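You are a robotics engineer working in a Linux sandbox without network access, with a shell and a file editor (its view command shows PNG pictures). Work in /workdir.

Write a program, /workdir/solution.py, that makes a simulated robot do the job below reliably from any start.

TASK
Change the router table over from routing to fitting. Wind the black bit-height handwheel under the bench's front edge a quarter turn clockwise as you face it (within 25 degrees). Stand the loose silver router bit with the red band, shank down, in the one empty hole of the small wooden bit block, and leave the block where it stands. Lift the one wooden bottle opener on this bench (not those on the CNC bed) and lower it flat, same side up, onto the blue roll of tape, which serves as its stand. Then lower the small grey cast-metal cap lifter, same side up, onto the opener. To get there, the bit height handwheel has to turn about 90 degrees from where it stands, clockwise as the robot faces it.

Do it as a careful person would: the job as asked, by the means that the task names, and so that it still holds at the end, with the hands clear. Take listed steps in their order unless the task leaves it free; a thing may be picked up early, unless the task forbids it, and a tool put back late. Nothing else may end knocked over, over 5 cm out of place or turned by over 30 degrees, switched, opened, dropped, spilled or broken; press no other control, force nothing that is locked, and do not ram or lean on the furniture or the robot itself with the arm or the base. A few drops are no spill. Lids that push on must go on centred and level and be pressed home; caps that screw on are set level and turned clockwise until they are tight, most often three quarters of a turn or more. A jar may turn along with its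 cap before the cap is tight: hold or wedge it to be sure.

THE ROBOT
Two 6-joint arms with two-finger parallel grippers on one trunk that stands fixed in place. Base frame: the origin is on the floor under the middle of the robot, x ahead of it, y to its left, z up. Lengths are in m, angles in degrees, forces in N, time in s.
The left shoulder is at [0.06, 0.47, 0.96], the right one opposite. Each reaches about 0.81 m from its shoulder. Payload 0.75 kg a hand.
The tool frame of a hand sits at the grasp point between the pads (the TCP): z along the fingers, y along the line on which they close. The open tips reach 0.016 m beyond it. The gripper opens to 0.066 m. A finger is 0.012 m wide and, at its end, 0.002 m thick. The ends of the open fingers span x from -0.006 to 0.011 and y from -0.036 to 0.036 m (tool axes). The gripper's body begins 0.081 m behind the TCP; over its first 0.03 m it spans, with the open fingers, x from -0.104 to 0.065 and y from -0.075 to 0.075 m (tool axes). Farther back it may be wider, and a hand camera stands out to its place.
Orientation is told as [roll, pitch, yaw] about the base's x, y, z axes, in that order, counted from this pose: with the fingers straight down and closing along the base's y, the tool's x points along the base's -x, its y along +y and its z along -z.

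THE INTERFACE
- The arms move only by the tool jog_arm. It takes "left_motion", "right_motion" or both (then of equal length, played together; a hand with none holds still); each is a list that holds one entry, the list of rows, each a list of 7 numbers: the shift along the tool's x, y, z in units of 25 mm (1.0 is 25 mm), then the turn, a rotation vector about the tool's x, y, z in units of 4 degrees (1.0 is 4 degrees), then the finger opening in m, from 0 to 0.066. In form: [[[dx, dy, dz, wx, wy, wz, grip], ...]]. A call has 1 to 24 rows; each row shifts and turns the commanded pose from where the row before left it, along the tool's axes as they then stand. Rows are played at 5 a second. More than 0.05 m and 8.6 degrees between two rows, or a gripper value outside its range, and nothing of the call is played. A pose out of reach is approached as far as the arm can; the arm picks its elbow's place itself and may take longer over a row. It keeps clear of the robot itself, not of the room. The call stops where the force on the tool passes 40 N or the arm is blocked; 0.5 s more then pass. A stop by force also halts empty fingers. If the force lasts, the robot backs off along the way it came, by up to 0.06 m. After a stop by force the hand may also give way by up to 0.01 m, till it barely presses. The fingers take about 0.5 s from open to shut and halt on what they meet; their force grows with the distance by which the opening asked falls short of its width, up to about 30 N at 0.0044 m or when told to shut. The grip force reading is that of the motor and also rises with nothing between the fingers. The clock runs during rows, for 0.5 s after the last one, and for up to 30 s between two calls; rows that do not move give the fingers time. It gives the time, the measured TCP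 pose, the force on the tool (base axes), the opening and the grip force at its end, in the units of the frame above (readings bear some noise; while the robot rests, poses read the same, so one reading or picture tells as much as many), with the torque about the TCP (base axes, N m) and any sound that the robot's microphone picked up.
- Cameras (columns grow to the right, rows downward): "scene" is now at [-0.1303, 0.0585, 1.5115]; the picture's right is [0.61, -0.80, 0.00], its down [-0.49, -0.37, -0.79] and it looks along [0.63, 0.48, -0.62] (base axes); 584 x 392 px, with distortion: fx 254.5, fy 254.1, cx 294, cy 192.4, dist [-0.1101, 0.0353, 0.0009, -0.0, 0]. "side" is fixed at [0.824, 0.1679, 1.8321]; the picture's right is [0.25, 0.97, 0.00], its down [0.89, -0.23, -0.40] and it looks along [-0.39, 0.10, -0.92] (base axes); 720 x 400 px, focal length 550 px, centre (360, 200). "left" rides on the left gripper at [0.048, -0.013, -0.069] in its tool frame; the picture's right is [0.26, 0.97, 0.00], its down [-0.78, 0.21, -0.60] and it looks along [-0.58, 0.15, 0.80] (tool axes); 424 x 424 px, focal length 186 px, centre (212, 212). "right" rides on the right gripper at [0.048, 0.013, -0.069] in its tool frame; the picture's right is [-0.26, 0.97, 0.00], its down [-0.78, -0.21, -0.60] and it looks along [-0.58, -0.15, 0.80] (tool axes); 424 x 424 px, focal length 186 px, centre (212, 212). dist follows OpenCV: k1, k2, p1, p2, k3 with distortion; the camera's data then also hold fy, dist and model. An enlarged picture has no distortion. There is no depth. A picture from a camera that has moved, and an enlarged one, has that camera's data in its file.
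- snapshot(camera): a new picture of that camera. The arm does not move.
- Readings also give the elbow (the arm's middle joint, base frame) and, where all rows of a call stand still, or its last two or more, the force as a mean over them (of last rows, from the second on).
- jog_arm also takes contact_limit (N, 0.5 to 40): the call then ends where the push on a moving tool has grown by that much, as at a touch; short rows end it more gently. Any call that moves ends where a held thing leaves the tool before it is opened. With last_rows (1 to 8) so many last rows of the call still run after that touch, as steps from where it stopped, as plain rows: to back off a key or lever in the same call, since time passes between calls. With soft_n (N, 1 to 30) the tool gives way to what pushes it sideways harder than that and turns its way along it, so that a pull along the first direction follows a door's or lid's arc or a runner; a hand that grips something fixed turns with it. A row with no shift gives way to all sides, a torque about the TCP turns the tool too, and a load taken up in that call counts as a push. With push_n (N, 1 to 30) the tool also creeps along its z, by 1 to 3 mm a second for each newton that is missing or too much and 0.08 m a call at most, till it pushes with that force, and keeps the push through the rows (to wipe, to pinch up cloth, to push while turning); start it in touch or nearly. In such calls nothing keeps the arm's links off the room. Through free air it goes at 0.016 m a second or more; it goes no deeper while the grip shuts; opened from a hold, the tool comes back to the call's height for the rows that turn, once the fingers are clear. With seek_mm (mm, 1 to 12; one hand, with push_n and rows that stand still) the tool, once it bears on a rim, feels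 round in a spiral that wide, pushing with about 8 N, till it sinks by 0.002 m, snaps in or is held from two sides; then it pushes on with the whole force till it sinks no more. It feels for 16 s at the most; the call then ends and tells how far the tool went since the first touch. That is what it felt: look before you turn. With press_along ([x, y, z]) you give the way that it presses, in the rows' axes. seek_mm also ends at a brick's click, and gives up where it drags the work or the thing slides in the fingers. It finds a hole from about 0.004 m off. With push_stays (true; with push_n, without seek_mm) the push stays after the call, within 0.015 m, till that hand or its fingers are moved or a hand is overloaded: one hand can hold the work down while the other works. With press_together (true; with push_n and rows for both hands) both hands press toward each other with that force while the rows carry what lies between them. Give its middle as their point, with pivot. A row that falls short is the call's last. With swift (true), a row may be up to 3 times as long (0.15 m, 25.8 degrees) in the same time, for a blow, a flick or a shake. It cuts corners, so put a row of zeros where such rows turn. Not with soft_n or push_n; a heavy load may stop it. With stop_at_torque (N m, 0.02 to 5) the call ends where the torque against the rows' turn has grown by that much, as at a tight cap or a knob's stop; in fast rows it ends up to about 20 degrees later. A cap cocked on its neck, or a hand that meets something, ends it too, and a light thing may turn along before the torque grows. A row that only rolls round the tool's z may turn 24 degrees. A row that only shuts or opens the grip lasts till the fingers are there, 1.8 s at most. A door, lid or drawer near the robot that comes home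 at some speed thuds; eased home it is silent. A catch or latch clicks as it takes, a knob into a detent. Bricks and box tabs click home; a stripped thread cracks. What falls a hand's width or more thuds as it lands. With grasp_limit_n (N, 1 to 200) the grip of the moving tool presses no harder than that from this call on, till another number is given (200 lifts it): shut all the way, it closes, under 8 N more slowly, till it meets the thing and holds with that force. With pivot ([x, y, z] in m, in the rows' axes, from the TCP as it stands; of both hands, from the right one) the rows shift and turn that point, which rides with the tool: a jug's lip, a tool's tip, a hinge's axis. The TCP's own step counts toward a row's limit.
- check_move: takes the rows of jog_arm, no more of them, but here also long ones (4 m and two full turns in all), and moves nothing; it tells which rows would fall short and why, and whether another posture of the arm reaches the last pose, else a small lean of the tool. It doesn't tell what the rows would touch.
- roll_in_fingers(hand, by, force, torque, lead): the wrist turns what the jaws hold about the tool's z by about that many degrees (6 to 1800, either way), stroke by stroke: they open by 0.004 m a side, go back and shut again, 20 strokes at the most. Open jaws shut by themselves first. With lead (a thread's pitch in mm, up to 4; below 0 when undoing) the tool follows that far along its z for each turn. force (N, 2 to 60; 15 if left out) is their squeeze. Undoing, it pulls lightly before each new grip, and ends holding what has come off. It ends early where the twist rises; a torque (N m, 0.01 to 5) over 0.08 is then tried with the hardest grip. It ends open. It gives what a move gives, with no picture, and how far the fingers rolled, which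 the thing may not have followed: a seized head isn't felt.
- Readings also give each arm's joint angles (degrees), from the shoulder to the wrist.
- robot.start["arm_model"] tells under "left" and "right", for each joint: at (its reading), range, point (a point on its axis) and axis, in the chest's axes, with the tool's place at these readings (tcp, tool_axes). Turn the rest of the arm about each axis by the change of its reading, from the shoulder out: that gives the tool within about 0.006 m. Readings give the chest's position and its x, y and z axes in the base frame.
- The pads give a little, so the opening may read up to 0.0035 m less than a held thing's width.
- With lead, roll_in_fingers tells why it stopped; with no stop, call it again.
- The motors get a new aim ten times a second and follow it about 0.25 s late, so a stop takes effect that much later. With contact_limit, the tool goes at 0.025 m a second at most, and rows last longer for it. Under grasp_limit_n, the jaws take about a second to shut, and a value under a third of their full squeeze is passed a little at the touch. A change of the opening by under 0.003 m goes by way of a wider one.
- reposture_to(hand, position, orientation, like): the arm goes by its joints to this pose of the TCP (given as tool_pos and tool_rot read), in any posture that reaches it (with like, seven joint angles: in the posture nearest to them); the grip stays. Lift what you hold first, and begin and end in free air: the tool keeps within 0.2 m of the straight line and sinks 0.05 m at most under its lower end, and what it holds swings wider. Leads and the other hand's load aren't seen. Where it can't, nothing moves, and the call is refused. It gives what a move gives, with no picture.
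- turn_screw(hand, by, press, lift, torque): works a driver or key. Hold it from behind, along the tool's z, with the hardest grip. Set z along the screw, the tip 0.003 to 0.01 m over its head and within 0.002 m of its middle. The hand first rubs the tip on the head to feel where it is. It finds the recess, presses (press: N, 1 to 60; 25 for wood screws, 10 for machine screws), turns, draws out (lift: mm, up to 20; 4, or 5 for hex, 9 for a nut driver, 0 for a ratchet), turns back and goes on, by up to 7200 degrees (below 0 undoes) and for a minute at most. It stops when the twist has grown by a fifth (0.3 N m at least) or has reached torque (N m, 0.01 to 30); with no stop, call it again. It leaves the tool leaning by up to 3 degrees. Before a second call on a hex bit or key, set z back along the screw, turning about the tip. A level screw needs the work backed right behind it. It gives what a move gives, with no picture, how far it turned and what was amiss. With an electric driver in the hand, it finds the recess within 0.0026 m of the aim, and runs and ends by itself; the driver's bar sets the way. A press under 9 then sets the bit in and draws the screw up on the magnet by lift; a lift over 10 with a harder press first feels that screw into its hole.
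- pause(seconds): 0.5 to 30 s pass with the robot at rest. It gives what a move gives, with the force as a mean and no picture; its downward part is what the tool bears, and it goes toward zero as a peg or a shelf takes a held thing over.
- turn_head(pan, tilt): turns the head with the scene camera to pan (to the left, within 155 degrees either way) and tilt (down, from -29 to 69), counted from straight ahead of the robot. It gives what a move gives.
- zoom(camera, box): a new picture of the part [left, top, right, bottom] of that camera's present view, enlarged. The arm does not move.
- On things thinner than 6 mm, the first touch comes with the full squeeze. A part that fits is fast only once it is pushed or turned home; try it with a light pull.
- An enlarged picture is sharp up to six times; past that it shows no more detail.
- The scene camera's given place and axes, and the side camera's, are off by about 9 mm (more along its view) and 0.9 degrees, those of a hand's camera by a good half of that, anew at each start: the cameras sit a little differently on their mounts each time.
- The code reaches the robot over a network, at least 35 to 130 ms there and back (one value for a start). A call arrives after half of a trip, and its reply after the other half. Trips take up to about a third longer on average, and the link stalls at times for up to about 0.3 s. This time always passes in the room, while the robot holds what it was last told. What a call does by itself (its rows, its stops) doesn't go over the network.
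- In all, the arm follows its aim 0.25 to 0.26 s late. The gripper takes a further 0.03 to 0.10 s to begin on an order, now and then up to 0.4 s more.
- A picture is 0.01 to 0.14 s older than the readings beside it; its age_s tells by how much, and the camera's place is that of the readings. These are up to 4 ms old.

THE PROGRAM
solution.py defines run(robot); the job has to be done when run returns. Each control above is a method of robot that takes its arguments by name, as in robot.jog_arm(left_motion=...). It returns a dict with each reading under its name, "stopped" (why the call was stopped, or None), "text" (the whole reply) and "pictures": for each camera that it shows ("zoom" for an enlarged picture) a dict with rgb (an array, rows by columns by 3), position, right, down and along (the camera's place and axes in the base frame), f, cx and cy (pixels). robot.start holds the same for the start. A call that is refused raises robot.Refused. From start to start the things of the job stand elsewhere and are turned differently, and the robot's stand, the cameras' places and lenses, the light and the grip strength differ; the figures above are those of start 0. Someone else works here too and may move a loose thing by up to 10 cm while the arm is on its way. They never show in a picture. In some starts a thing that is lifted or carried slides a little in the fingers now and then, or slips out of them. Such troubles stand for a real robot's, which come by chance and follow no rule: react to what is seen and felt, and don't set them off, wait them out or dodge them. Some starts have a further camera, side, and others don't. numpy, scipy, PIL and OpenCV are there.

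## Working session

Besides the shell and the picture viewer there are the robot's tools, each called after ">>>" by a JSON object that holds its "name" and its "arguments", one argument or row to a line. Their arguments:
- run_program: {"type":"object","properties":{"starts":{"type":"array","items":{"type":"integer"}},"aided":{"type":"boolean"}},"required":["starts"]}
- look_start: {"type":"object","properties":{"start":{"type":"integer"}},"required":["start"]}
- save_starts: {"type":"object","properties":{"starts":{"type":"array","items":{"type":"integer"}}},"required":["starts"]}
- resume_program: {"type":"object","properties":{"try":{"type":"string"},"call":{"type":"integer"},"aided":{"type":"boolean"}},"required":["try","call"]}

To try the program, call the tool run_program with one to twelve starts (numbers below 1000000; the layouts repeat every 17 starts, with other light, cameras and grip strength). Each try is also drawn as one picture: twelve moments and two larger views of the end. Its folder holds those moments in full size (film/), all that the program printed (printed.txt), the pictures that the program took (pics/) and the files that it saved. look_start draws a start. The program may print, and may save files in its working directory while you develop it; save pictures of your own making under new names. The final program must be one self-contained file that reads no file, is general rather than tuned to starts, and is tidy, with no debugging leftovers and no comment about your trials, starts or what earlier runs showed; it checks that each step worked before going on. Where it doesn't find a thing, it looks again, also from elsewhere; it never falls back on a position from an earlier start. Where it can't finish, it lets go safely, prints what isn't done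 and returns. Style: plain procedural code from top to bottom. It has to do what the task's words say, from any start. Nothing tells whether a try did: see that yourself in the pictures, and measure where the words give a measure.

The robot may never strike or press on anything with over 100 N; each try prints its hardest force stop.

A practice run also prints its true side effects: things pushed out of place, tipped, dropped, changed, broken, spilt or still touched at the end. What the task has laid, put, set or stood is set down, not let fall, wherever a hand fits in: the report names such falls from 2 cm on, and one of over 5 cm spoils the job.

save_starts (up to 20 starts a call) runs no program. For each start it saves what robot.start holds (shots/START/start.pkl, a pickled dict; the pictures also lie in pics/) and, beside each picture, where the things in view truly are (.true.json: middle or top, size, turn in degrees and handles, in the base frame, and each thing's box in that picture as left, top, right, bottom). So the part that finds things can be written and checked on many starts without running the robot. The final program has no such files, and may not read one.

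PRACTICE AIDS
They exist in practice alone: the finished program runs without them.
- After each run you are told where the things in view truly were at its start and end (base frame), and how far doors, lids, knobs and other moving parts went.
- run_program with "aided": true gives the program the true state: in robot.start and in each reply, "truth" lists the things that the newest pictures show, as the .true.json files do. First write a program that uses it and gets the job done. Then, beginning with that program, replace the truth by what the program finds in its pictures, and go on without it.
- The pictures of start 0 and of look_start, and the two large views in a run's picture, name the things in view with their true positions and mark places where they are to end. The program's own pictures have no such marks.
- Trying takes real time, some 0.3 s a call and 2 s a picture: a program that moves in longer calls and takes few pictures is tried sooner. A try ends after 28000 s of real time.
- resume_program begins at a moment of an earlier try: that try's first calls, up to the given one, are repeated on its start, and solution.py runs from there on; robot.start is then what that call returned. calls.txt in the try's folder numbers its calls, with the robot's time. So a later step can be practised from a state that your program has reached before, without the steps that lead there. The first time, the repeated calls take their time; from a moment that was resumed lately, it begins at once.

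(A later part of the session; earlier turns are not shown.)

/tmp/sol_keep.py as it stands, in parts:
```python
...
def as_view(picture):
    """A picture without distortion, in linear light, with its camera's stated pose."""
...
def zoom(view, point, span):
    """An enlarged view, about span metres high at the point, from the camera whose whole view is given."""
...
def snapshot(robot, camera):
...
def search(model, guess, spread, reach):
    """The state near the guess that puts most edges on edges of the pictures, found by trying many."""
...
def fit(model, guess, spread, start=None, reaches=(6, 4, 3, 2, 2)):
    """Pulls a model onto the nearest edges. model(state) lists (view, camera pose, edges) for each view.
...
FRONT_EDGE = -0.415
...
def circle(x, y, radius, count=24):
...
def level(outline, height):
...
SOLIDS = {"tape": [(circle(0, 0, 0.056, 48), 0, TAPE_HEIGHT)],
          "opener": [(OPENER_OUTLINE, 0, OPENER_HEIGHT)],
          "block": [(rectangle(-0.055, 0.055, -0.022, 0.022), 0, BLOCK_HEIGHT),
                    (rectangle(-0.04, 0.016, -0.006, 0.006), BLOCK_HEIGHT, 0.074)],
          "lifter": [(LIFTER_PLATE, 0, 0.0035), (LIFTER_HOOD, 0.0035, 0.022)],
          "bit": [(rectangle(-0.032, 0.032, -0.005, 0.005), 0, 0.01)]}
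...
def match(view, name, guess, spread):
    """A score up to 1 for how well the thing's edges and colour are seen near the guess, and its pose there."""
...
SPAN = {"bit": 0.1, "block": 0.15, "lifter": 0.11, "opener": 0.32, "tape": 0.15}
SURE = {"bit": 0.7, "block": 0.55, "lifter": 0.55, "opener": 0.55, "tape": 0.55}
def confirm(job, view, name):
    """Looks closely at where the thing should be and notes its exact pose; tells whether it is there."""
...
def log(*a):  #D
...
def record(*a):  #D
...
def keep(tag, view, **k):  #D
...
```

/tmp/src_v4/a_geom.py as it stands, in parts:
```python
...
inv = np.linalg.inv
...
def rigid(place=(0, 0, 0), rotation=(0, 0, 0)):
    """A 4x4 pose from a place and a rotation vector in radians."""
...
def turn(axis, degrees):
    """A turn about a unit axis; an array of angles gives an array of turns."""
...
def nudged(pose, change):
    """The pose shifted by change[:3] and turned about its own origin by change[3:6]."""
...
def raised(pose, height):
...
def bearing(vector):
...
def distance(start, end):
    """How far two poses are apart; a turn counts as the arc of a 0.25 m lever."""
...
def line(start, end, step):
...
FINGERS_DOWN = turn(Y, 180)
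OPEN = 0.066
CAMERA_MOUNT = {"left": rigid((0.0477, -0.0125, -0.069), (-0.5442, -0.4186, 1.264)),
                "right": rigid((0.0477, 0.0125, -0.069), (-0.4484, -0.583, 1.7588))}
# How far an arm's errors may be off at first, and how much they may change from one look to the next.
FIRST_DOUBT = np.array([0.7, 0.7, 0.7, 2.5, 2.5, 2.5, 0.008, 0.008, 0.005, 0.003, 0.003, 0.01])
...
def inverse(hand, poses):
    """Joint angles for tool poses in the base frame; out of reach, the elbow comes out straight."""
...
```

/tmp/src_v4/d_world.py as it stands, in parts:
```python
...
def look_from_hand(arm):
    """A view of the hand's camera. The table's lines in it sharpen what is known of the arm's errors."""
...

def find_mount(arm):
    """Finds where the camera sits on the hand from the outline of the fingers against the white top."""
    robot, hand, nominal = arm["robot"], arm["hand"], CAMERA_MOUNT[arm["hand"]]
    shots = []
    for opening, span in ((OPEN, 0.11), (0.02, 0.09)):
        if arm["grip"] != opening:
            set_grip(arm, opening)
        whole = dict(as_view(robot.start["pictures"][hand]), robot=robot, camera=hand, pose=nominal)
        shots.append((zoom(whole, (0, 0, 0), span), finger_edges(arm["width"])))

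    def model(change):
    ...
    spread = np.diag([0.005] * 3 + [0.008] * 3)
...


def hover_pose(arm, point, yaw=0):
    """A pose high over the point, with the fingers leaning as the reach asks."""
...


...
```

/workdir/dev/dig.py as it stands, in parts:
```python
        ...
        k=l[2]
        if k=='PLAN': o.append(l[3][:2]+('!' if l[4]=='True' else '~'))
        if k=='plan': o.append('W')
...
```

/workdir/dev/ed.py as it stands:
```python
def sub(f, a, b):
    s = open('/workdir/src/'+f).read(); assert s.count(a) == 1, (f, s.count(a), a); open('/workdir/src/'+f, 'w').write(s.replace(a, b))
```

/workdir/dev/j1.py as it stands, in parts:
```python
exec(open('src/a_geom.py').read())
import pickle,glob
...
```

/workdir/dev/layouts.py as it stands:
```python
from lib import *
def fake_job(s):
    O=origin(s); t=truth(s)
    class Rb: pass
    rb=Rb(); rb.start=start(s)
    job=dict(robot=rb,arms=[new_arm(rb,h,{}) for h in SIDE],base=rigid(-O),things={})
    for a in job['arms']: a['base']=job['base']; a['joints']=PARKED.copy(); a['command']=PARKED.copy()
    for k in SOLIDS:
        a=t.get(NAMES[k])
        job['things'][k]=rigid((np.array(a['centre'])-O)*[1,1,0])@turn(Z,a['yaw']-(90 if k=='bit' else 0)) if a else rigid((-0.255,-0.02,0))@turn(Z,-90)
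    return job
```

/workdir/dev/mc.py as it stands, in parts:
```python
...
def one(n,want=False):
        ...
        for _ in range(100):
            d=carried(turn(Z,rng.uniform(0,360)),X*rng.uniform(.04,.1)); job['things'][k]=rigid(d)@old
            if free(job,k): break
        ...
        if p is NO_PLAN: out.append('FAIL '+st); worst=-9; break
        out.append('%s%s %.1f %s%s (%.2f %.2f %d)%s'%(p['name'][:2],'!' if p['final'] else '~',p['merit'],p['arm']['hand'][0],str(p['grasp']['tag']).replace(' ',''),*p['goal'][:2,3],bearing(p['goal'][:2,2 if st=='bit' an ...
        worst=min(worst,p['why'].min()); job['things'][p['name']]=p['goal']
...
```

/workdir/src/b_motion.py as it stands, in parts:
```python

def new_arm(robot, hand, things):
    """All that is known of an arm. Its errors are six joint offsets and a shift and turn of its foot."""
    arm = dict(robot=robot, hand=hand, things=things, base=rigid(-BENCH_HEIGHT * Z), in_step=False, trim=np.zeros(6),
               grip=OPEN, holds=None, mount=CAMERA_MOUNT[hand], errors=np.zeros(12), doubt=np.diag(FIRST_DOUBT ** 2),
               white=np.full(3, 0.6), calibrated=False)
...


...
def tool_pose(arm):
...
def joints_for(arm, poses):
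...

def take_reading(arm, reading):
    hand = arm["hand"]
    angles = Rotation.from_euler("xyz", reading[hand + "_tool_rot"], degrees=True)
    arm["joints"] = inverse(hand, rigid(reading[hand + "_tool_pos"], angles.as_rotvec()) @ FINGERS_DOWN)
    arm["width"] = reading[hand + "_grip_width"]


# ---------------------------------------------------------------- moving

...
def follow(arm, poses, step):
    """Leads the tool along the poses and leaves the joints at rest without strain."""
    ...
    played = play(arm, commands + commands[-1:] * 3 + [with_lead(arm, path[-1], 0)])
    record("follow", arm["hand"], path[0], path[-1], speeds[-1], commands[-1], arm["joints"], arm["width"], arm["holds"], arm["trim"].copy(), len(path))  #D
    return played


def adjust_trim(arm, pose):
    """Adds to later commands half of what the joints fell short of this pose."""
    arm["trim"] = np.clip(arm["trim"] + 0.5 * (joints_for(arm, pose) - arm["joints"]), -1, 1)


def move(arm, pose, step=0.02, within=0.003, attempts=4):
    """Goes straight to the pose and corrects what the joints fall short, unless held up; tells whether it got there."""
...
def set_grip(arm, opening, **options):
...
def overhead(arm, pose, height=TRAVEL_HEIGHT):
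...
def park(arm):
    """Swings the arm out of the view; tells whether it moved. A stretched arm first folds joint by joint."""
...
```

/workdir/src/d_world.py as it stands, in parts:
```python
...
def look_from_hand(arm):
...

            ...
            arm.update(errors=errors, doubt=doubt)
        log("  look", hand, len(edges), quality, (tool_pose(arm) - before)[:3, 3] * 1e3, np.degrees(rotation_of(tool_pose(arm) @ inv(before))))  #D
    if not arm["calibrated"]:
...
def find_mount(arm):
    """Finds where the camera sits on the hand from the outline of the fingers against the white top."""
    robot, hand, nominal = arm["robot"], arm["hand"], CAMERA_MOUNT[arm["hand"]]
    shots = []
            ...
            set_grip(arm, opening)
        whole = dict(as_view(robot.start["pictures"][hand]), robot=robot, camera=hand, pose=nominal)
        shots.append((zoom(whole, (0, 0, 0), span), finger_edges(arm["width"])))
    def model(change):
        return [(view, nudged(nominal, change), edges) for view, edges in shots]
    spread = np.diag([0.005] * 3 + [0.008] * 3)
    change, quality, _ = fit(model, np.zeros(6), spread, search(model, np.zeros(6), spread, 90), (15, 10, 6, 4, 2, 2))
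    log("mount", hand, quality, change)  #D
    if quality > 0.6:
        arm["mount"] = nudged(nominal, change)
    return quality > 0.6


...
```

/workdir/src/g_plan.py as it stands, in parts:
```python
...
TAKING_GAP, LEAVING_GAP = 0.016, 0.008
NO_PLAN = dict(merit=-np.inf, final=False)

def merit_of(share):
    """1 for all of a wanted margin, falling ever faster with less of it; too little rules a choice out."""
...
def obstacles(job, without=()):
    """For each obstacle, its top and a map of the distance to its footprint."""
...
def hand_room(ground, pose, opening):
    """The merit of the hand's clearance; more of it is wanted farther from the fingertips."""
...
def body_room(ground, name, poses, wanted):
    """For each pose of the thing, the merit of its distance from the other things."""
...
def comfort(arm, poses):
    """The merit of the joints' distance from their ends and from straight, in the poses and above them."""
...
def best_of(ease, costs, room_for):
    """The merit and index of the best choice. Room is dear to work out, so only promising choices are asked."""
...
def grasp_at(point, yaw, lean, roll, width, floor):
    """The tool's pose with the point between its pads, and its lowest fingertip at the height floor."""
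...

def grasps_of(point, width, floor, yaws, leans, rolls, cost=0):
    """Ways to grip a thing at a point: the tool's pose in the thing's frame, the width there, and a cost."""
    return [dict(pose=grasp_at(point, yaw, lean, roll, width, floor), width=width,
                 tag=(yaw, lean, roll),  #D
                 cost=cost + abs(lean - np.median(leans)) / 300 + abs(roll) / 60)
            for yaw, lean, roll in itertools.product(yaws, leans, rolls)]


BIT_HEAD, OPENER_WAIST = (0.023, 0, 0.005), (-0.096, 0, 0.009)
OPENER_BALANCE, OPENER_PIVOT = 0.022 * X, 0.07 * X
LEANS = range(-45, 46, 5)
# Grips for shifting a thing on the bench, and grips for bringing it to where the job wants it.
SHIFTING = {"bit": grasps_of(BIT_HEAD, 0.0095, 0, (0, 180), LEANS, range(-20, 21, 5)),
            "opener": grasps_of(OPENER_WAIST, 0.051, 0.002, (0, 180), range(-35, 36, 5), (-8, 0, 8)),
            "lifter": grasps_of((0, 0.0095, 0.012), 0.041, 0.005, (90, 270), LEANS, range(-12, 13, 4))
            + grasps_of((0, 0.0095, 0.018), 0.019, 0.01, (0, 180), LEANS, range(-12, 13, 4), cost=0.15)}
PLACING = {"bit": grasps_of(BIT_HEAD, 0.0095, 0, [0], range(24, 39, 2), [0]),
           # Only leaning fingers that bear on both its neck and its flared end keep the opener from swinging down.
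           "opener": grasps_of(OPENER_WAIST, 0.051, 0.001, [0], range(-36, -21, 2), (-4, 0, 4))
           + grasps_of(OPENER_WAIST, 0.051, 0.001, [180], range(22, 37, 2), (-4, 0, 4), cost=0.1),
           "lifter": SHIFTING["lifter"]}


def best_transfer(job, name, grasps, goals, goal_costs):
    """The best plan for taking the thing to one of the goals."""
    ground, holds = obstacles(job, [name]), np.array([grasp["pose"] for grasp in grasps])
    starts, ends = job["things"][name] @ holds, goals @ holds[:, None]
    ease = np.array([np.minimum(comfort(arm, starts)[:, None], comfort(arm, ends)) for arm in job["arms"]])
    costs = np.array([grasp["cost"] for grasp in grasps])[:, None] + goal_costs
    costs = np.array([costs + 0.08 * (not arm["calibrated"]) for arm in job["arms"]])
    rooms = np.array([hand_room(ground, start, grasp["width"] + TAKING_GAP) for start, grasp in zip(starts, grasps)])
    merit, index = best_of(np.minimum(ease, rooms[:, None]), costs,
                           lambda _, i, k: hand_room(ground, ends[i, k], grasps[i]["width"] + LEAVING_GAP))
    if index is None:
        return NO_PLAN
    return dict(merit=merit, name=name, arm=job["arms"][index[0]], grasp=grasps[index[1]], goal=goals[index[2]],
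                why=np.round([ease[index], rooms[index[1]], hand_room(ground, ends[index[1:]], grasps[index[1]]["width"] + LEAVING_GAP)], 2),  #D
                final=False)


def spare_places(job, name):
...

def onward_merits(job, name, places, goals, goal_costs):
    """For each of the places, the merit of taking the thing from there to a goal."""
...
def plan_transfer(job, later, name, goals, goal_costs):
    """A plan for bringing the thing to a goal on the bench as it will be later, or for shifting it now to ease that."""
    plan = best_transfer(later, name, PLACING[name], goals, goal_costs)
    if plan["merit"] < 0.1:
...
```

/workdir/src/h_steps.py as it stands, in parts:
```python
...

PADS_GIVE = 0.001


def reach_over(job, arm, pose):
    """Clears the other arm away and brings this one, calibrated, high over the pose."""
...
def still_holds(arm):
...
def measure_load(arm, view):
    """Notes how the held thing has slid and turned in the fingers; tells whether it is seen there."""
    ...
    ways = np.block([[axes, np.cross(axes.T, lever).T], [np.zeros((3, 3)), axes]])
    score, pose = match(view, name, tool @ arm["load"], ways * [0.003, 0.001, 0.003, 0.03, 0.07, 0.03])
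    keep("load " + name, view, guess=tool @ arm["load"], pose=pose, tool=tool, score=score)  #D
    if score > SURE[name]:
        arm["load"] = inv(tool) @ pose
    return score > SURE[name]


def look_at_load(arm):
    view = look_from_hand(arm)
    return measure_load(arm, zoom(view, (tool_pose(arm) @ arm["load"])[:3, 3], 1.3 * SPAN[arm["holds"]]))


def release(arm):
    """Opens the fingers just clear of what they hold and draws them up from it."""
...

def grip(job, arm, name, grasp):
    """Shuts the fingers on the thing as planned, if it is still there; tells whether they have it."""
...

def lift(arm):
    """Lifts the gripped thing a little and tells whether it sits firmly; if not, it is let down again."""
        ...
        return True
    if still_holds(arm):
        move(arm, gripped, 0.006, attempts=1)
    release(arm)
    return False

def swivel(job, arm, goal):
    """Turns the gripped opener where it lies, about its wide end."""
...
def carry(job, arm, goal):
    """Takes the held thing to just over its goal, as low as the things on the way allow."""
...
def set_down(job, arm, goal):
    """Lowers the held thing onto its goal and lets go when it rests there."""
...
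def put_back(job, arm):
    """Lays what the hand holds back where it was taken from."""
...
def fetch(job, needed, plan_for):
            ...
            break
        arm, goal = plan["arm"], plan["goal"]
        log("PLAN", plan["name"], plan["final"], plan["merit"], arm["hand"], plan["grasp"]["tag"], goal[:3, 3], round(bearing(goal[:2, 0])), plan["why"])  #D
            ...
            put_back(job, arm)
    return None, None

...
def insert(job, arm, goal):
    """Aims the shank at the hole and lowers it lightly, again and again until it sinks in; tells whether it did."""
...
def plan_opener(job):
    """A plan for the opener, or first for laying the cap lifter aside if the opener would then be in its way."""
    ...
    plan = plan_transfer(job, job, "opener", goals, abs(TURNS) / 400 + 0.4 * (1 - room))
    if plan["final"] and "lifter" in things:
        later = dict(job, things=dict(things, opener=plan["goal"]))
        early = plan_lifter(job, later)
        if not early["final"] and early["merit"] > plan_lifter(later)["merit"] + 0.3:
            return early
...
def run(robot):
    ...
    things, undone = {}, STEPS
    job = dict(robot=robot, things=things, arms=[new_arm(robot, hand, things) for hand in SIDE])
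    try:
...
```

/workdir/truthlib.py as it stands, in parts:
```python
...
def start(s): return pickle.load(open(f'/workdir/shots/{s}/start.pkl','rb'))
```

```bash
cd /workdir/dev; python3 - <<'E'
from ed import sub
sub('a_geom.py','''CAMERA_MOUNT = {"left": rigid((0.0477, -0.0125, -0.069), (-0.5442, -0.4186, 1.264)),
                "right": rigid((0.0477, 0.0125, -0.069), (-0.4484, -0.583, 1.7588))}
''','')
sub('b_motion.py','''def new_arm(robot, hand, things):
    """All that is known of an arm. Its errors are six joint offsets and a shift and turn of its foot."""
''','''def pose_in(reading, hand):
    angles = Rotation.from_euler("xyz", reading[hand + "_tool_rot"], degrees=True)
    return rigid(reading[hand + "_tool_pos"], angles.as_rotvec()) @ FINGERS_DOWN


def take_reading(arm, reading):
    arm["joints"] = inverse(arm["hand"], pose_in(reading, arm["hand"]))
    arm["width"] = reading[arm["hand"] + "_grip_width"]


def new_arm(robot, hand, things):
    """All that is known of an arm. Its errors are six joint offsets and a shift and turn of its foot."""
    mount = inv(pose_in(robot.start, hand)) @ as_view(robot.start["pictures"][hand])["pose"]
''')
sub('b_motion.py','mount=CAMERA_MOUNT[hand]','mount=mount')
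sub('b_motion.py','''def take_reading(arm, reading):
    hand = arm["hand"]
    angles = Rotation.from_euler("xyz", reading[hand + "_tool_rot"], degrees=True)
    arm["joints"] = inverse(hand, rigid(reading[hand + "_tool_pos"], angles.as_rotvec()) @ FINGERS_DOWN)
    arm["width"] = reading[hand + "_grip_width"]


''','')
sub('b_motion.py','''    record("follow"''','''    arm["shortfall"] = path[-1] - arm["joints"]
    record("follow"''')
sub('b_motion.py','''def adjust_trim(arm, pose):
    """Adds to later commands half of what the joints fell short of this pose."""
    arm["trim"] = np.clip(arm["trim"] + 0.5 * (joints_for(arm, pose) - arm["joints"]), -1, 1)''','''def adjust_trim(arm):
    """Adds to later commands half of what the joints fell short in the last move."""
    arm["trim"] = np.clip(arm["trim"] + 0.5 * arm["shortfall"], -1, 1)''')
sub('b_motion.py','            adjust_trim(arm, pose)','            adjust_trim(arm)')
sub('d_world.py','''    hand = arm["hand"]
    whole = snapshot(arm["robot"], hand)
    arm["joints"] = inverse(hand, whole["pose"] @ inv(CAMERA_MOUNT[hand]))
''','''    take_reading(arm, arm["robot"].pause(seconds=0.5))
    whole = snapshot(arm["robot"], arm["hand"])
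''')
sub('d_world.py','log("  look", hand,','log("  look", arm["hand"],')
sub('d_world.py','''robot, hand, nominal = arm["robot"], arm["hand"], CAMERA_MOUNT[arm["hand"]]''','''robot, hand, stated = arm["robot"], arm["hand"], arm["mount"]''')
sub('d_world.py','pose=nominal)','pose=stated)')
sub('d_world.py','[(view, nudged(nominal, change), edges)','[(view, nudged(stated, change), edges)')
sub('d_world.py','''    spread = np.diag([0.005] * 3 + [0.008] * 3)
    change, quality, _ = fit(model, np.zeros(6), spread, search(model, np.zeros(6), spread, 90), (15, 10, 6, 4, 2, 2))
    log("mount", hand, quality, change)  #D
    if quality > 0.6:
        arm["mount"] = nudged(nominal, change)
    return quality > 0.6
''','''    for view, edges in shots: keep("mount", view, edges=edges)  #D
    spread, change, best = np.diag([0.005] * 3 + [0.008] * 3), np.zeros(6), 0.6
    for reach in (90, 60, 30):
        change, quality, _ = fit(model, np.zeros(6), spread, search(model, change, spread, reach), (15, 10, 6, 4, 2, 2))
        log("  mounting", hand, quality, change)  #D
        if quality > best:
            best, arm["mount"] = quality, nudged(stated, change)
    log("mount", hand, best)  #D
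    return best > 0.6
''')
# load
sub('h_steps.py','''    score, pose = match(view, name, tool @ arm["load"], ways * [0.003, 0.001, 0.003, 0.03, 0.07, 0.03])
    keep("load " + name, view, guess=tool @ arm["load"], pose=pose, tool=tool, score=score)  #D
    if score > SURE[name]:
        arm["load"] = inv(tool) @ pose
    return score > SURE[name]
''','''    spread, best = ways * [0.003, 0.001, 0.003, 0.03, 0.07, 0.03], SURE[name]
    for guess in tool @ SLIPS @ arm["load"]:
        score, pose = match(view, name, guess, spread)
        if score > best:
            best, arm["load"] = score, inv(tool) @ pose
        if best > SURE[name] + 0.1:
            break
    keep("load " + name, view, guess=guess, pose=tool @ arm["load"], tool=tool, score=best)  #D
    return best > SURE[name]
''')
sub('h_steps.py','''PADS_GIVE = 0.001
''','''PADS_GIVE = 0.001
# Where to look for a thing in the fingers: in its place, slid along the pads, or swung between them.
SLIPS = np.array([rigid(0.007 * way) for way in (0 * X, Z, -Z, X, -X)] + [turn(Y, 12), turn(Y, -12)])
''')
sub('h_steps.py','''    view = look_from_hand(arm)
    return measure_load(arm, zoom(view, (tool_pose(arm) @ arm["load"])[:3, 3], 1.3 * SPAN[arm["holds"]]))
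''','''    if still_holds(arm):
        view = look_from_hand(arm)
        measure_load(arm, zoom(view, (tool_pose(arm) @ arm["load"])[:3, 3], 1.3 * SPAN[arm["holds"]]))
''')
sub('h_steps.py','                adjust_trim(arm, pose)','                adjust_trim(arm)')
# grip / drag
s=open('../src/h_steps.py').read()
a=s.index('def grip(job'); b=s.index('def lift(arm)')
s=s[:a]+'''def approach(job, arm, name, grasp):
    """Brings the fingers to just over their place on the thing, if it is still there; tells whether they got there."""
    planned = job["things"][name] @ grasp["pose"]
    if not reach_over(job, arm, planned):
        return False
    move(arm, overhead(arm, planned @ rigid(-0.025 * Z), planned[2, 3] + 0.045), within=0.02)
    if not confirm(job, look_from_hand(arm), name):
        return False
    arm["grip"] = min(OPEN, grasp["width"] + TAKING_GAP)
    return move(arm, raised(job["things"][name] @ grasp["pose"], SOLIDS[name][-1][2] + 0.004), within=0.0025)


def grip(job, arm, name, grasp):
    """Lowers the fingers round the thing and shuts them; tells whether they have it."""
    move(arm, job["things"][name] @ grasp["pose"], 0.008, within=0.0015, attempts=3)
    set_grip(arm, 0)
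    log("gripped", name, arm["width"], arm["reading"][arm["hand"] + "_grasp_force"])  #D
    if abs(arm["width"] + PADS_GIVE - grasp["width"]) > 0.001 + 0.09 * grasp["width"]:
        release(arm)
        return False
    arm.update(holds=name, load=inv(tool_pose(arm)) @ job["things"][name])
    return True


def drag(job, arm, name, grasp, goal):
    """Presses the fingertips lightly on the thing and draws it along the top."""
    poses = raised(line(job["things"][name], goal, 0.005) @ grasp["pose"], -0.006)
    if follow(arm, poses[:1], 0.006):
        follow(arm, poses, 0.006)
    move(arm, raised(tool_pose(arm), 0.03), 0.008, within=0.008)


'''+s[b:]
a=s.index('        arm, goal = plan["arm"], plan["goal"]'); b=s.index('    return None, None')
s=s[:a]+'''        way, arm, name, grasp, goal = (plan[key] for key in ("way", "arm", "name", "grasp", "goal"))
        log("PLAN", name, way, plan["merit"], arm["hand"], grasp["tag"], goal[:3, 3], round(bearing(goal[:2, 0])), plan["why"])  #D
        if not approach(job, arm, name, grasp):
            continue
        if way == "drag":
            drag(job, arm, name, grasp, goal)
        elif way == "swivel":
            if grip(job, arm, name, grasp):
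                swivel(job, arm, goal)
        elif grip(job, arm, name, grasp) and lift(arm):
            if way == "place":
                return arm, goal
            if carry(job, arm, goal):
                set_down(job, arm, goal)
            put_back(job, arm)
'''+s[b:]
s=s.replace('if plan["final"] and "lifter" in things','if plan["way"] == "place" and "lifter" in things').replace('if not early["final"] and','if early["way"] != "place" and')
open('../src/h_steps.py','w').write(s)
s=open('../src/g_plan.py').read()
a=s.index('def grasps_of'); b=s.index('def onward_merits')
s=s[:a]+'''def grasps_of(point, width, floor, yaws, leans, rolls, cost=0):
    """Ways to grip a thing at a point: the tool's pose in the thing's frame, the width there, and a cost."""
    return [dict(pose=grasp_at(point, yaw, lean, roll, width, floor), width=width,
                 tag=(yaw, lean, roll),  #D
                 cost=cost + abs(lean - np.median(leans)) / 300 + abs(roll) / 60)
            for yaw, lean, roll in itertools.product(yaws, leans, rolls)]


BIT_HEAD, BIT_SHANK = (0.023, 0, 0.005), (-0.02, 0, 0.0036)
OPENER_WAIST, OPENER_BALANCE, OPENER_PIVOT = (-0.096, 0, 0.009), 0.022 * X, 0.07 * X
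LEANS, FAR_LEANS = range(-45, 46, 5), range(-55, 56, 5)
# Grips for bringing each thing to where the job wants it.
# Only well leaning fingers that bear on both its neck and its flared end keep the opener from swinging down.
PLACING = {"bit": grasps_of(BIT_HEAD, 0.0095, 0, [0], range(24, 39, 2), [0]),
           "opener": grasps_of(OPENER_WAIST, 0.051, 0.001, [0], range(-36, -27, 2), (-4, 0, 4))
           + grasps_of(OPENER_WAIST, 0.051, 0.001, [0], range(-26, -21, 2), (-4, 0, 4), cost=0.5)
           + grasps_of(OPENER_WAIST, 0.051, 0.001, [180], range(28, 37, 2), (-4, 0, 4), cost=0.15),
           "lifter": grasps_of((0, 0.0095, 0.012), 0.041, 0.005, (90, 270), FAR_LEANS, range(-12, 13, 4))
           + grasps_of((0, 0.0095, 0.018), 0.019, 0.01, (0, 180), FAR_LEANS, range(-12, 13, 4), cost=0.15)}


def spare_places(ground, name, here):
    """Poses on free parts of the top that the thing can be laid in, and their merits."""
    places = np.vstack([rigid((x, y, 0)) @ turn(Z, range(0, 360, 15))
                        for x in np.arange(-0.365, -0.18, 0.026) for y in np.arange(-0.38, 0.6, 0.03)])
    costs = np.array([0.3 * distance(here, place) for place in places]) + abs(places[:, 0, 3] + 0.24)
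    return places, body_room(ground, name, places, 0.04) - costs


def swivel_places(ground, name, here):
    """Poses that the opener can be turned to about its wide end, and their merits."""
    turns = np.arange(10, 160, 10)
    sweeps = [here @ rigid(OPENER_PIVOT) @ turn(Z, way * turns) @ rigid(-OPENER_PIVOT) for way in (1, -1)]
    merits = [np.minimum.accumulate(body_room(ground, name, sweep, 0.02)) - turns / 400 for sweep in sweeps]
    from_edge = (np.vstack(sweeps) @ [*OPENER_BALANCE, 1])[:, 0] - FRONT_EDGE
    return np.vstack(sweeps), np.minimum(np.hstack(merits), merit_of(from_edge / 0.03 - 0.6))


def drag_places(ground, name, here):
    """Poses that the thing can be drawn to in a straight line, and their merits."""
    lengths = np.arange(0.02, 0.13, 0.01)
    sweeps = [[rigid(length * way) @ here for length in lengths] for way in level(circle(0, 0, 1), 0)]
    merits = [np.minimum.accumulate(body_room(ground, name, sweep, 0.015)) - lengths for sweep in sweeps]
    from_edge = np.vstack(sweeps)[:, 0, 3] - FRONT_EDGE
    return np.vstack(sweeps), np.minimum(np.hstack(merits), merit_of(from_edge / 0.05 - 1))


# Ways to shift each thing on the bench first, if it cannot well be placed from where it lies: where to, and how held.
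DETOURS = {"bit": [("carry", spare_places, grasps_of(BIT_HEAD, 0.0095, 0, (0, 180), LEANS, range(-20, 21, 5))
                    + grasps_of(BIT_SHANK, 0.0064, 0, (0, 180), LEANS, (-10, 0, 10), cost=0.6))],
           "opener": [("swivel", swivel_places,
                       grasps_of(OPENER_WAIST, 0.051, 0.002, (0, 180), range(-35, 36, 5), (-8, 0, 8)))],
           "lifter": [("carry", spare_places, PLACING["lifter"]),
                      ("drag", drag_places,
                       grasps_of((0, 0.0095, 0.026), 0, 0.022, range(0, 360, 10), range(-60, 1, 5), [0], cost=0.3))]}


def best_transfer(job, way, name, grasps, goals, goal_costs):
    """The best plan for taking the thing to one of the goals."""
    ground, holds = obstacles(job, [name]), np.array([grasp["pose"] for grasp in grasps])
    starts, ends = job["things"][name] @ holds, goals @ holds[:, None]
    ease = np.array([np.minimum(comfort(arm, starts)[:, None], comfort(arm, ends)) for arm in job["arms"]])
    costs = np.array([grasp["cost"] for grasp in grasps])[:, None] + goal_costs
    costs = np.array([costs + 0.08 * (not arm["calibrated"]) for arm in job["arms"]])
    rooms = np.array([hand_room(ground, start, grasp["width"] + TAKING_GAP) for start, grasp in zip(starts, grasps)])
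    merit, index = best_of(np.minimum(ease, rooms[:, None]), costs,
                           lambda _, i, k: hand_room(ground, ends[i, k], grasps[i]["width"] + LEAVING_GAP))
    if index is None:
        return NO_PLAN
    arm, grasp, goal = job["arms"][index[0]], grasps[index[1]], goals[index[2]]
    return dict(merit=merit, way=way, name=name, arm=arm, grasp=grasp, goal=goal, why=np.round([ease[index], rooms[index[1]], hand_room(ground, ends[index[1:]], grasp["width"] + LEAVING_GAP)], 2))  #D
    return dict(merit=merit, way=way, name=name, arm=arm, grasp=grasp, goal=goal)


'''+s[b:]
a=s.index('    plan = best_transfer(later')
s=s[:a]+'''    plan = best_transfer(later, "place", name, PLACING[name], goals, goal_costs)
    for way, places_for, grasps in DETOURS[name]:
        if plan["merit"] < 0.1:
            places, merits = places_for(obstacles(job, [name]), name, job["things"][name])
            free = np.isfinite(merits)
            merits[free] += onward_merits(later, name, places[free], goals, goal_costs)
            best = np.argsort(-merits)[:800]
            detour = best_transfer(job, way, name, grasps, places[best], 2 - merits[best])
            plan = detour if detour["merit"] > plan["merit"] + 0.15 else plan
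    return plan
'''
s=s.replace('NO_PLAN = dict(merit=-np.inf, final=False)','NO_PLAN = dict(merit=-np.inf, way=None)')
open('../src/g_plan.py','w').write(s)
for f in ('pp.py','mc.py'):
    t=open(f).read().replace("'!' if p['final'] else '~'","dict(place='!',drag='>').get(p['way'],'~')").replace("p['final']","(p['way']=='place')").replace('uniform(.04,.1)','uniform(.05,.1)'); open(f,'w').write(t)
t=open('dig.py').read().replace("('!' if l[4]=='True' else '~')","{'True':'!','place':'!','drag':'>'}.get(l[4],'~')"); open('dig.py','w').write(t)
E
cd ..; ./build.sh; grep -n CAMERA_MOUNT src/*; OMP_NUM_THREADS=1 python3 dev/pp.py 0 9 10 13 14; OMP_NUM_THREADS=1 python3 dev/mc.py 10 171 189 249 350 352 293 233 65 4 55 179 | cut -c1-250
```

```text
1680 solution.py
0 bi~ 0.2 l(180,35,-5) (-0.36 0.04 59) | bi! 0.9 l(0,24,0) (-0.25 -0.05 -135) | op! 0.0 l(0,-24,4) (-0.18 0.27 -50) | li! 0.7 l(0,30,0) (-0.18 0.27 143) 3s
9 bi~ 0.2 r(0,-30,-10) (-0.34 0.01 75) | bi! 1.0 r(0,34,0) (-0.25 -0.05 -135) | op! 0.7 r(0,-28,0) (-0.31 0.27 22) | li! 0.3 r(270,-25,0) (-0.31 0.27 103) [0.49 1.   0.37] 4s
10 bi~ 0.7 r(0,-45,0) (-0.23 -0.26 -75) | bi! 1.0 r(0,32,0) (-0.25 -0.05 -115) | op! 0.3 l(0,-28,-4) (-0.18 0.36 43) | li! 0.7 l(180,-50,0) (-0.18 0.36 -164) 4s
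13 bi~ 0.7 r(180,35,0) (-0.23 -0.20 59) | bi! 1.0 r(0,32,0) (-0.25 -0.05 -135) | op~ 0.2 l(0,0,0) (-0.31 0.49 -151) | op! 0.4 l(0,-28,0) (-0.18 0.27 -1) | li! 0.5 r(180,-35,-8) (-0.18 0.27 -151) 6s
14 bi~ 0.6 l(180,35,0) (-0.36 -0.02 -75) | bi! 1.0 r(0,32,0) (-0.25 -0.05 -110) | op! 0.6 l(0,-30,0) (-0.18 0.27 -9) | li! 0.3 l(270,-20,0) (-0.18 0.27 69) [0.87 1.   0.37] 5s
-9.00 n10 L10 bit moved [ 0.058 -0.016] | FAIL bit
0.36 n171 L1 op! 0.6 l(0,-32,0) (-0.18 0.27 -29) | lifter moved [ 0.034 -0.07 ] | li> -0.4 l(340,-55,0) (-0.19 0.08 -29) | li! 0.7 l(0,-40,0) (-0.18 0.27 -29)
-0.33 n189 L2 block moved [-0.057  0.005] | bi~ -1.3 r(180,35,10) (-0.23 -0.29 -75) [ 0.38 -0.33  0.99] | bi! 1.0 r(0,32,0) (-0.31 -0.05 -99) | op! 0.6 l(0,-28,0) (-0.18 0.26 -5) | li! 0.8 l(180,-30,0) (-0.18 0.26 169)
0.49 n249 L11 bit moved [0.067 0.006] | bi~ -0.2 l(0,-35,-15) (-0.36 0.07 59) | bi! 0.9 l(0,30,0) (-0.25 -0.05 -165)
0.55 n350 L10 op! 0.3 l(0,-28,-4) (-0.18 0.36 43) | lifter moved [ 0.058 -0.044] | li> -0.1 l(160,-60,0) (-0.25 0.17 -174) | li! 0.7 l(0,30,0) (-0.18 0.36 -174)
0.41 n352 L12 op! 0.6 l(0,-32,0) (-0.18 0.27 -20) | lifter moved [ 0.063 -0.027] | li> -0.4 l(350,-60,0) (-0.21 0.16 -3) | li! 0.7 l(180,35,0) (-0.18 0.27 -3)
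0.66 n293 L4 op! 0.4 l(0,-32,0) (-0.16 0.24 10) | lifter moved [ 0.084 -0.045] | li! 0.0 l(180,-55,-12) (-0.16 0.24 145)
0.39 n233 L12 op! 0.6 l(0,-32,0) (-0.18 0.27 -20) | lifter moved [0.069 0.006] | li> -0.4 l(0,-60,0) (-0.22 0.15 -3) | li! 0.7 l(180,35,0) (-0.18 0.27 -3)
0.79 n65 L14 op! 0.6 l(0,-30,0) (-0.18 0.27 -9) | lifter moved [0.073 0.022] | li> 0.1 l(280,-40,0) (-0.24 0.14 69) | li! 0.7 l(0,10,-4) (-0.18 0.27 69)
-0.43 n4 L4 bit moved [ 0.053 -0.008] | bi~ -1.1 l(0,-20,-20) (-0.36 0.04 -90) [ 0.15 -0.43 -0.4 ] | bi! 1.0 r(0,32,0) (-0.25 -0.05 -99)
0.18 n55 L4 op! 0.4 l(0,-32,0) (-0.16 0.24 10) | lifter moved [ 0.046 -0.081] | li> -0.5 l(140,-45,0) (-0.25 0.10 175) [0.21 0.18 0.38] | li! 0.8 l(180,-25,0) (-0.16 0.24 175)
0.13 n179 L9 op! 0.7 r(0,-28,0) (-0.31 0.27 22) | lifter moved [ 0.084 -0.048] | li! -0.2 r(270,-50,-12) (-0.31 0.27 103) [0.19 0.36 0.13]
```

```bash
cd /workdir/dev; python3 - <<'E'
from ed import sub
sub('g_plan.py','''    plan = best_transfer(later, "place", name, PLACING[name], goals, goal_costs)
''','''    plan = best_transfer(later, "place", name, PLACING[name], goals, goal_costs + 0.25 * job["misses"].count(name))
''')
sub('h_steps.py','''        if not approach(job, arm, name, grasp):
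            continue
''','''        job["misses"] = job["misses"] + [name] if way == "place" else []
        if not approach(job, arm, name, grasp):
            continue
''')
sub('h_steps.py','job = dict(robot=robot, things=things,','job = dict(robot=robot, things=things, misses=[],')
E
cd ..; sed -i 's/base=rigid(-O),things={}/base=rigid(-O),things={},misses=[]/' dev/layouts.py; sed -i 's/"misses"/"tried"/g; s/misses=\[\]/tried=[]/' src/*.py dev/layouts.py; ./build.sh; OMP_NUM_THREADS=1 python3 - <<'E'
import sys; sys.path.insert(0,'dev')
from pp import *
for n in (1,2):
    job=fake_job(0); del job['things']['bit']; job['tried']=['opener']*n
    for a in job['arms']: a['calibrated']=True
    p=plan_opener(job); print(p['way'],p['merit'],p['grasp']['tag'],bearing(p['goal'][:2,0]))
    if p['way']!='place':
        job['things']['opener']=p['goal']; job['tried']=[]; p=plan_opener(job); print(' ',p['way'],p['merit'],p['grasp']['tag'])
E
```

```text
1681 solution.py
swivel 0.08111720854518167 (0, 0, 0) -80.0
  place 0.7168106890668999 (0, -32, 0)
swivel 0.08111720854518167 (0, 0, 0) -80.0
  place 0.7168106890668999 (0, -32, 0)
```

>>> {"name": "run_program", "arguments": {
  "starts": [1004,1003,15]
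}}

```text
start 1004: the program ran to its end; ended at 292 s after 220 calls; force stops 0; side effects: none; picture: runs/027_start1004/film.png
truly, at the start (base frame, m): bit height handwheel middle [0.475, -0.16, 0.749], turned to -0.0 degrees (shut 0.0, open 360.0); straight bit middle [0.572, 0.142, 0.834], turned 90.0 degrees; fourth bit hole top [0.62, 0.024, 0.838], turned 0.0 degrees; rounded bottle opener middle [0.55, 0.41, 0.839], turned -90.0 degrees; masking tape middle [0.691, 0.345, 0.842], turned -90.0 degrees; cast cap lifter middle [0.669, 0.174, 0.841], turned -30.0 degrees; end mill middle [0.62, 0.096, 0.871], turned 0.0 degrees; v-groove bit middle [0.62, 0.072, 0.869], turned 0.0 degrees; ball-nose bit middle [0.62, 0.048, 0.871], turned 0.0 degrees; bit block middle [0.62, 0.06, 0.845], turned -90.0 degrees
truly, at the end (base frame, m): bit height handwheel middle [0.475, -0.164, 0.745], turned to 86.1 degrees (shut 0.0, open 360.0); straight bit middle [0.621, 0.025, 0.87], turned 82.0 degrees; fourth bit hole top [0.62, 0.025, 0.838], turned 0.0 degrees; rounded bottle opener middle [0.692, 0.344, 0.864], turned -31.0 degrees; masking tape middle [0.691, 0.345, 0.842], turned -90.0 degrees; cast cap lifter middle [0.693, 0.343, 0.885], turned -31.0 degrees
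truly, parts that move: bit height handwheel turns from 0 (shut) to 360 (open) degrees: -0 at the start, -0 to 86.1 on the way, 86.1 at the end; router switch turns from 0 (shut) to 30 (open) degrees: -0 at the start, -0 to -0 on the way, -0 at the end; sander pad turns from 0 (shut) to 360 (open) degrees: -0 at the start, -0 to -0 on the way, -0 at the end; infeed featherboard knob turns from 0 (shut) to 180 (open) degrees: 0 at the start, 0 to 0 on the way, 0 at the end; infeed featherboard slides from 0 (shut) to 22 (open) mm: 0 at the start, 0 to 0 on the way, 0 at the end; round-over bit turns from 0 (shut) to 360 (open) degrees: 0 at the start, 0 to 0 on the way, 0 at the end; guide bearing turns from 0 (shut) to 360 (open) degrees: 0 at the start, 0 to 0 on the way, 0 at the end; outfeed featherboard knob turns from 0 (shut) to 180 (open) degrees: 0 at the start, 0 to 0 on the way, 0 at the end
The job is done.

start 1003: the program ran to its end; ended at 323 s after 260 calls; force stops 0; side effects: none; picture: runs/027_start1003/film.png
truly, at the start (base frame, m): bit height handwheel middle [0.475, 0.04, 0.749], turned to -0.0 degrees (shut 0.0, open 360.0); straight bit middle [0.572, 0.343, 0.834], turned 90.0 degrees; fourth bit hole top [0.62, 0.224, 0.838], turned 0.0 degrees; rounded bottle opener middle [0.55, 0.61, 0.839], turned -90.0 degrees; masking tape middle [0.691, 0.545, 0.842], turned -90.0 degrees; cast cap lifter middle [0.583, 0.406, 0.841], turned 103.0 degrees; end mill middle [0.62, 0.296, 0.871], turned 0.0 degrees; v-groove bit middle [0.62, 0.272, 0.869], turned 0.0 degrees; bit block middle [0.62, 0.26, 0.845], turned -90.0 degrees
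truly, at the end (base frame, m): bit height handwheel middle [0.475, 0.036, 0.745], turned to 90.5 degrees (shut 0.0, open 360.0); straight bit middle [0.62, 0.224, 0.87], turned 66.0 degrees; fourth bit hole top [0.62, 0.224, 0.838], turned 0.0 degrees; rounded bottle opener middle [0.693, 0.543, 0.864], turned -60.0 degrees; masking tape middle [0.691, 0.545, 0.842], turned -90.0 degrees; cast cap lifter middle [0.695, 0.542, 0.885], turned 144.0 degrees
truly, parts that move: bit height handwheel turns from 0 (shut) to 360 (open) degrees: -0 at the start, -0 to 90.5 on the way, 90.5 at the end; round-over bit turns from 0 (shut) to 360 (open) degrees: 0 at the start, 0 to 0 on the way, 0 at the end; outfeed featherboard knob turns from 0 (shut) to 180 (open) degrees: 0 at the start, 0 to 0 on the way, 0 at the end; outfeed featherboard slides from 0 (shut) to 22 (open) mm: 0 at the start, 0 to 0 on the way, 0 at the end; router fence slides from 0 (shut) to 113 (open) mm: 0 at the start, 0 to 0 on the way, 0 at the end; infeed featherboard knob turns from 0 (shut) to 180 (open) degrees: 0 at the start, 0 to 0 on the way, 0 at the end; infeed featherboard slides from 0 (shut) to 22 (open) mm: 0 at the start, 0 to 0 on the way, 0 at the end; guide bearing turns from 0 (shut) to 360 (open) degrees: 0 at the start, 0 to 0 on the way, 0 at the end
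The job is done.

start 15: the program ran to its end; ended at 312 s after 225 calls; force stops 0; side effects: none; picture: runs/027_start15/film.png
truly, at the start (base frame, m): bit height handwheel middle [0.425, -0.21, 0.749], turned to -0.0 degrees (shut 0.0, open 360.0); straight bit middle [0.522, 0.092, 0.834], turned 90.0 degrees; fourth bit hole top [0.57, -0.026, 0.838], turned 0.0 degrees; rounded bottle opener middle [0.5, 0.36, 0.839], turned -90.0 degrees; masking tape middle [0.659, 0.325, 0.842], turned -83.0 degrees; cast cap lifter middle [0.552, 0.161, 0.841], turned 94.0 degrees; v-groove bit middle [0.57, 0.022, 0.869], turned 0.0 degrees; ball-nose bit middle [0.57, -0.002, 0.871], turned 0.0 degrees; bit block middle [0.57, 0.01, 0.845], turned -90.0 degrees
truly, at the end (base frame, m): bit height handwheel middle [0.425, -0.214, 0.745], turned to 89.1 degrees (shut 0.0, open 360.0); straight bit middle [0.57, -0.026, 0.87], turned 101.0 degrees; fourth bit hole top [0.57, -0.026, 0.838], turned 0.0 degrees; rounded bottle opener middle [0.66, 0.324, 0.864], turned -60.0 degrees; masking tape middle [0.659, 0.325, 0.842], turned -83.0 degrees; cast cap lifter middle [0.659, 0.323, 0.885], turned 115.0 degrees
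truly, parts that move: bit height handwheel turns from 0 (shut) to 360 (open) degrees: -0 at the start, -0 to 89.1 on the way, 89.1 at the end; router switch turns from 0 (shut) to 30 (open) degrees: -0 at the start, -0 to -0 on the way, -0 at the end; infeed featherboard knob turns from 0 (shut) to 180 (open) degrees: 0 at the start, 0 to 0 on the way, 0 at the end; infeed featherboard slides from 0 (shut) to 22 (open) mm: 0 at the start, 0 to 0 on the way, 0 at the end; round-over bit turns from 0 (shut) to 360 (open) degrees: 0 at the start, 0 to 0 on the way, 0 at the end; sander pad turns from 0 (shut) to 360 (open) degrees: -0 at the start, -0 to -0 on the way, -0 at the end; guide bearing turns from 0 (shut) to 360 (open) degrees: 0 at the start, 0 to 0 on the way, 0 at the end; outfeed featherboard knob turns from 0 (shut) to 180 (open) degrees: 0 at the start, 0 to 0 on the way, 0 at the end
The job is done.
```

```bash
cd /workdir; rm -rf /tmp/src_v5; cp -r src /tmp/src_v5; python3 dev/dig.py '027*'; grep -h "mounting" runs/027*/log.txt | sed 's/  */ /g' | cut -c1-90; awk '/PLAN lifter/{n++} n>=1' runs/027_start1004/log.txt | grep -v "candidate\|match tape\|match block\|match opener\|things" | sed 's/  */ /g; s/\(\.[0-9][0-9]\)[0-9]*/\1/g' | cut -c1-110 | head -16; grep -h "PLAN op\|lifted op" runs/027*/log.txt | cut -c1-70
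```

```text
027_start15 W bi~ g bi! g op! g li! g | tips 3 head 0.95 mount 0.74 wheel 1.00 badlooks 0/17
027_start1003 W bi~ g bi! g tilt4/w8 op! g li! g | tips 12 head 0.92 mount 0.86 wheel 0.99 badlooks 0/26
027_start1004 W bi~ g bi! g op! g li! g | tips 3 head 0.94 mount 0.78 wheel 1.00 badlooks 0/16
 27 38.3 mounting left 0.8558 [ 0.014 0.0008 -0.013 0.0049 -0.0015 -0.0017]
 27 38.3 mounting left 0.8526 [ 0.014 0.0008 -0.013 0.005 -0.0015 -0.0017]
 27 38.3 mounting left 0.8526 [ 0.014 0.0008 -0.013 0.005 -0.0015 -0.0017]
 27 34.9 mounting right 0.8013 [ 0.0027 0.003 -0.0087 -0.0002 -0.0111 -0.0039]
 27 34.9 mounting right 0.8013 [ 0.0027 0.003 -0.0087 -0.0002 -0.0111 -0.0039]
 27 34.9 mounting right 0.8013 [ 0.0027 0.003 -0.0087 -0.0002 -0.0111 -0.0039]
 53 86.4 mounting left 0.7818 [ 0.0003 -0.0041 -0.0037 0.0047 -0.0036 -0.0051]
 53 86.4 mounting left 0.7818 [ 0.0003 -0.0041 -0.0037 0.0047 -0.0036 -0.0051]
 53 86.4 mounting left 0.7818 [ 0.0003 -0.0041 -0.0037 0.0047 -0.0036 -0.0051]
 26 35.4 mounting right 0.8141 [ 0.0131 0.0084 -0.0174 -0.0031 -0.0074 0.0008]
 26 35.4 mounting right 0.8141 [ 0.0131 0.0084 -0.0174 -0.0031 -0.0074 0.0008]
 26 35.4 mounting right 0.8141 [ 0.0131 0.0084 -0.0174 -0.0031 -0.0074 0.0008]
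 52 90.0 mounting left 0.7436 [ 0.0018 -0.0001 -0.0075 0.0045 -0.0059 0.0034]
 52 90.0 mounting left 0.7436 [ 0.0018 -0.0001 -0.0075 0.0045 -0.0059 0.0034]
 52 90.0 mounting left 0.7436 [ 0.0018 -0.0001 -0.0075 0.0045 -0.0059 0.0034]
 169 244.0 PLAN lifter place 0.73 left (0, -35, 0) [-0.18 0.26 0.04 ] -30 [1. 1. 1.]
 172 256.7 move left [-0.21 0.11 0.07] miss [-1.06 -1.44 -1.14] [ 0.06 0.08 -0.06]
 174 257.7 look left 59 0.98 [-0.53 -0.32 0.06] [ 0.00 -0.06 -0.08]
 175 257.7 match lifter 0.67 1.0 [ 0.74 -0.19 0. ] [ 0. 0. -0.19]
 176 260.2 move left [-0.20 0.10 0.05] miss [-1.10 -0.04 -1.66] [ 0.06 0.08 -0.06]
 177 262.6 move left [-0.20 0.10 0.02] miss [ 0.31 -0.99 1.01] [ 0.06 0.08 -0.06]
 178 264.0 gripped lifter 0.01 29.0
 179 265.9 move left [-0.20 0.10 0.04] miss [-1.46 0.93 -3.14] [ 0.06 0.08 -0.06]
 181 267.0 look left 58 0.76 [-0.08 -0.05 0.01 ] [-0.03 -0.00 0.01 ]
 182 267.0 match lifter 0.77 1.0 [-0.50 -0.52 -0.10] [-0.93 -1.40 0.58]
 182 267.0 lifted lifter 0.01 1.21
 184 271.5 support moved [-0.02 -0.32 0. ]
 187 272.8 look left 128 0.89 [-0.75 -0.04 0.19] [-0.00 0.09 -0.08]
 188 272.8 match lifter 0.8 1.0 [ 0.02 -0.08 -0.16] [ 0.09 0.15 -0.12]
 189 275.1 move left [-0.18 0.27 0.07] miss [-0.16 -0.90 -1.23] [ 0.06 0.08 -0.06]
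 190 277.3 move left [-0.18 0.27 0.06] miss [ 1.18 -0.80 3.29] [ 0.06 0.08 -0.06]
 163  223.5 PLAN opener place 0.3162 left (0, -28, 4) [-0.1842  0.2642
 177  247.1 lifted opener 0.0504 1.0667
 130  198.0 PLAN opener place 0.6418 left (0, -32, 0) [-0.1841  0.2646
 144  221.9 lifted opener 0.0502 0.8584
 130  207.7 PLAN opener place 0.7168 left (0, -32, 0) [-0.1662  0.2946
 144  232.5 lifted opener 0.0502 0.6274
```

```bash
cd /workdir/dev; python3 - <<'E'
from ed import sub
sub('a_geom.py','''OPEN = 0.066
''','''OPEN = 0.066
CAMERA_MOUNT = {"left": rigid((0.0477, -0.0125, -0.069), (-0.5442, -0.4186, 1.264)),
                "right": rigid((0.0477, 0.0125, -0.069), (-0.4484, -0.583, 1.7588))}
''')
sub('b_motion.py','''def pose_in(reading, hand):
    angles = Rotation.from_euler("xyz", reading[hand + "_tool_rot"], degrees=True)
    return rigid(reading[hand + "_tool_pos"], angles.as_rotvec()) @ FINGERS_DOWN


def take_reading(arm, reading):
    arm["joints"] = inverse(arm["hand"], pose_in(reading, arm["hand"]))
    arm["width"] = reading[arm["hand"] + "_grip_width"]
''','''def take_reading(arm, reading):
    hand = arm["hand"]
    angles = Rotation.from_euler("xyz", reading[hand + "_tool_rot"], degrees=True)
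    arm["joints"] = inverse(hand, rigid(reading[hand + "_tool_pos"], angles.as_rotvec()) @ FINGERS_DOWN)
    arm["width"] = reading[hand + "_grip_width"]
''')
sub('b_motion.py','''    mount = inv(pose_in(robot.start, hand)) @ as_view(robot.start["pictures"][hand])["pose"]
''','')
sub('b_motion.py','mount=mount','mount=CAMERA_MOUNT[hand]')
s=open('../src/d_world.py').read(); a=s.index('def find_mount'); b=s.index('def hover_pose')
s=s[:a]+s[a:b].replace('arm["hand"], arm["mount"]','arm["hand"], CAMERA_MOUNT[arm["hand"]]').replace('stated','nominal').replace('(90, 60, 30)','(90, 50)')+s[b:]
open('../src/d_world.py','w').write(s)
E
cat > e21.py <<'E'

def push_away(job):
    L=job['things']['lifter']; goal=rigid((0.088,-0.02,0))@L
    p=best_transfer(job,'drag','lifter',DETOURS['lifter'][1][2],np.array([goal]),np.zeros(1)); log('PUSH',p['merit'],p['grasp']['tag'])
    for _ in range(3):
        if approach(job,p['arm'],'lifter',p['grasp']): drag(job,p['arm'],'lifter',p['grasp'],goal); break
    park(p['arm'])
STEPS=[STEPS[2],('push',push_away,lambda job:True),STEPS[3]]
E
cd ..; ./build.sh dev/e21.py
```

```text
1687 solution.py
```

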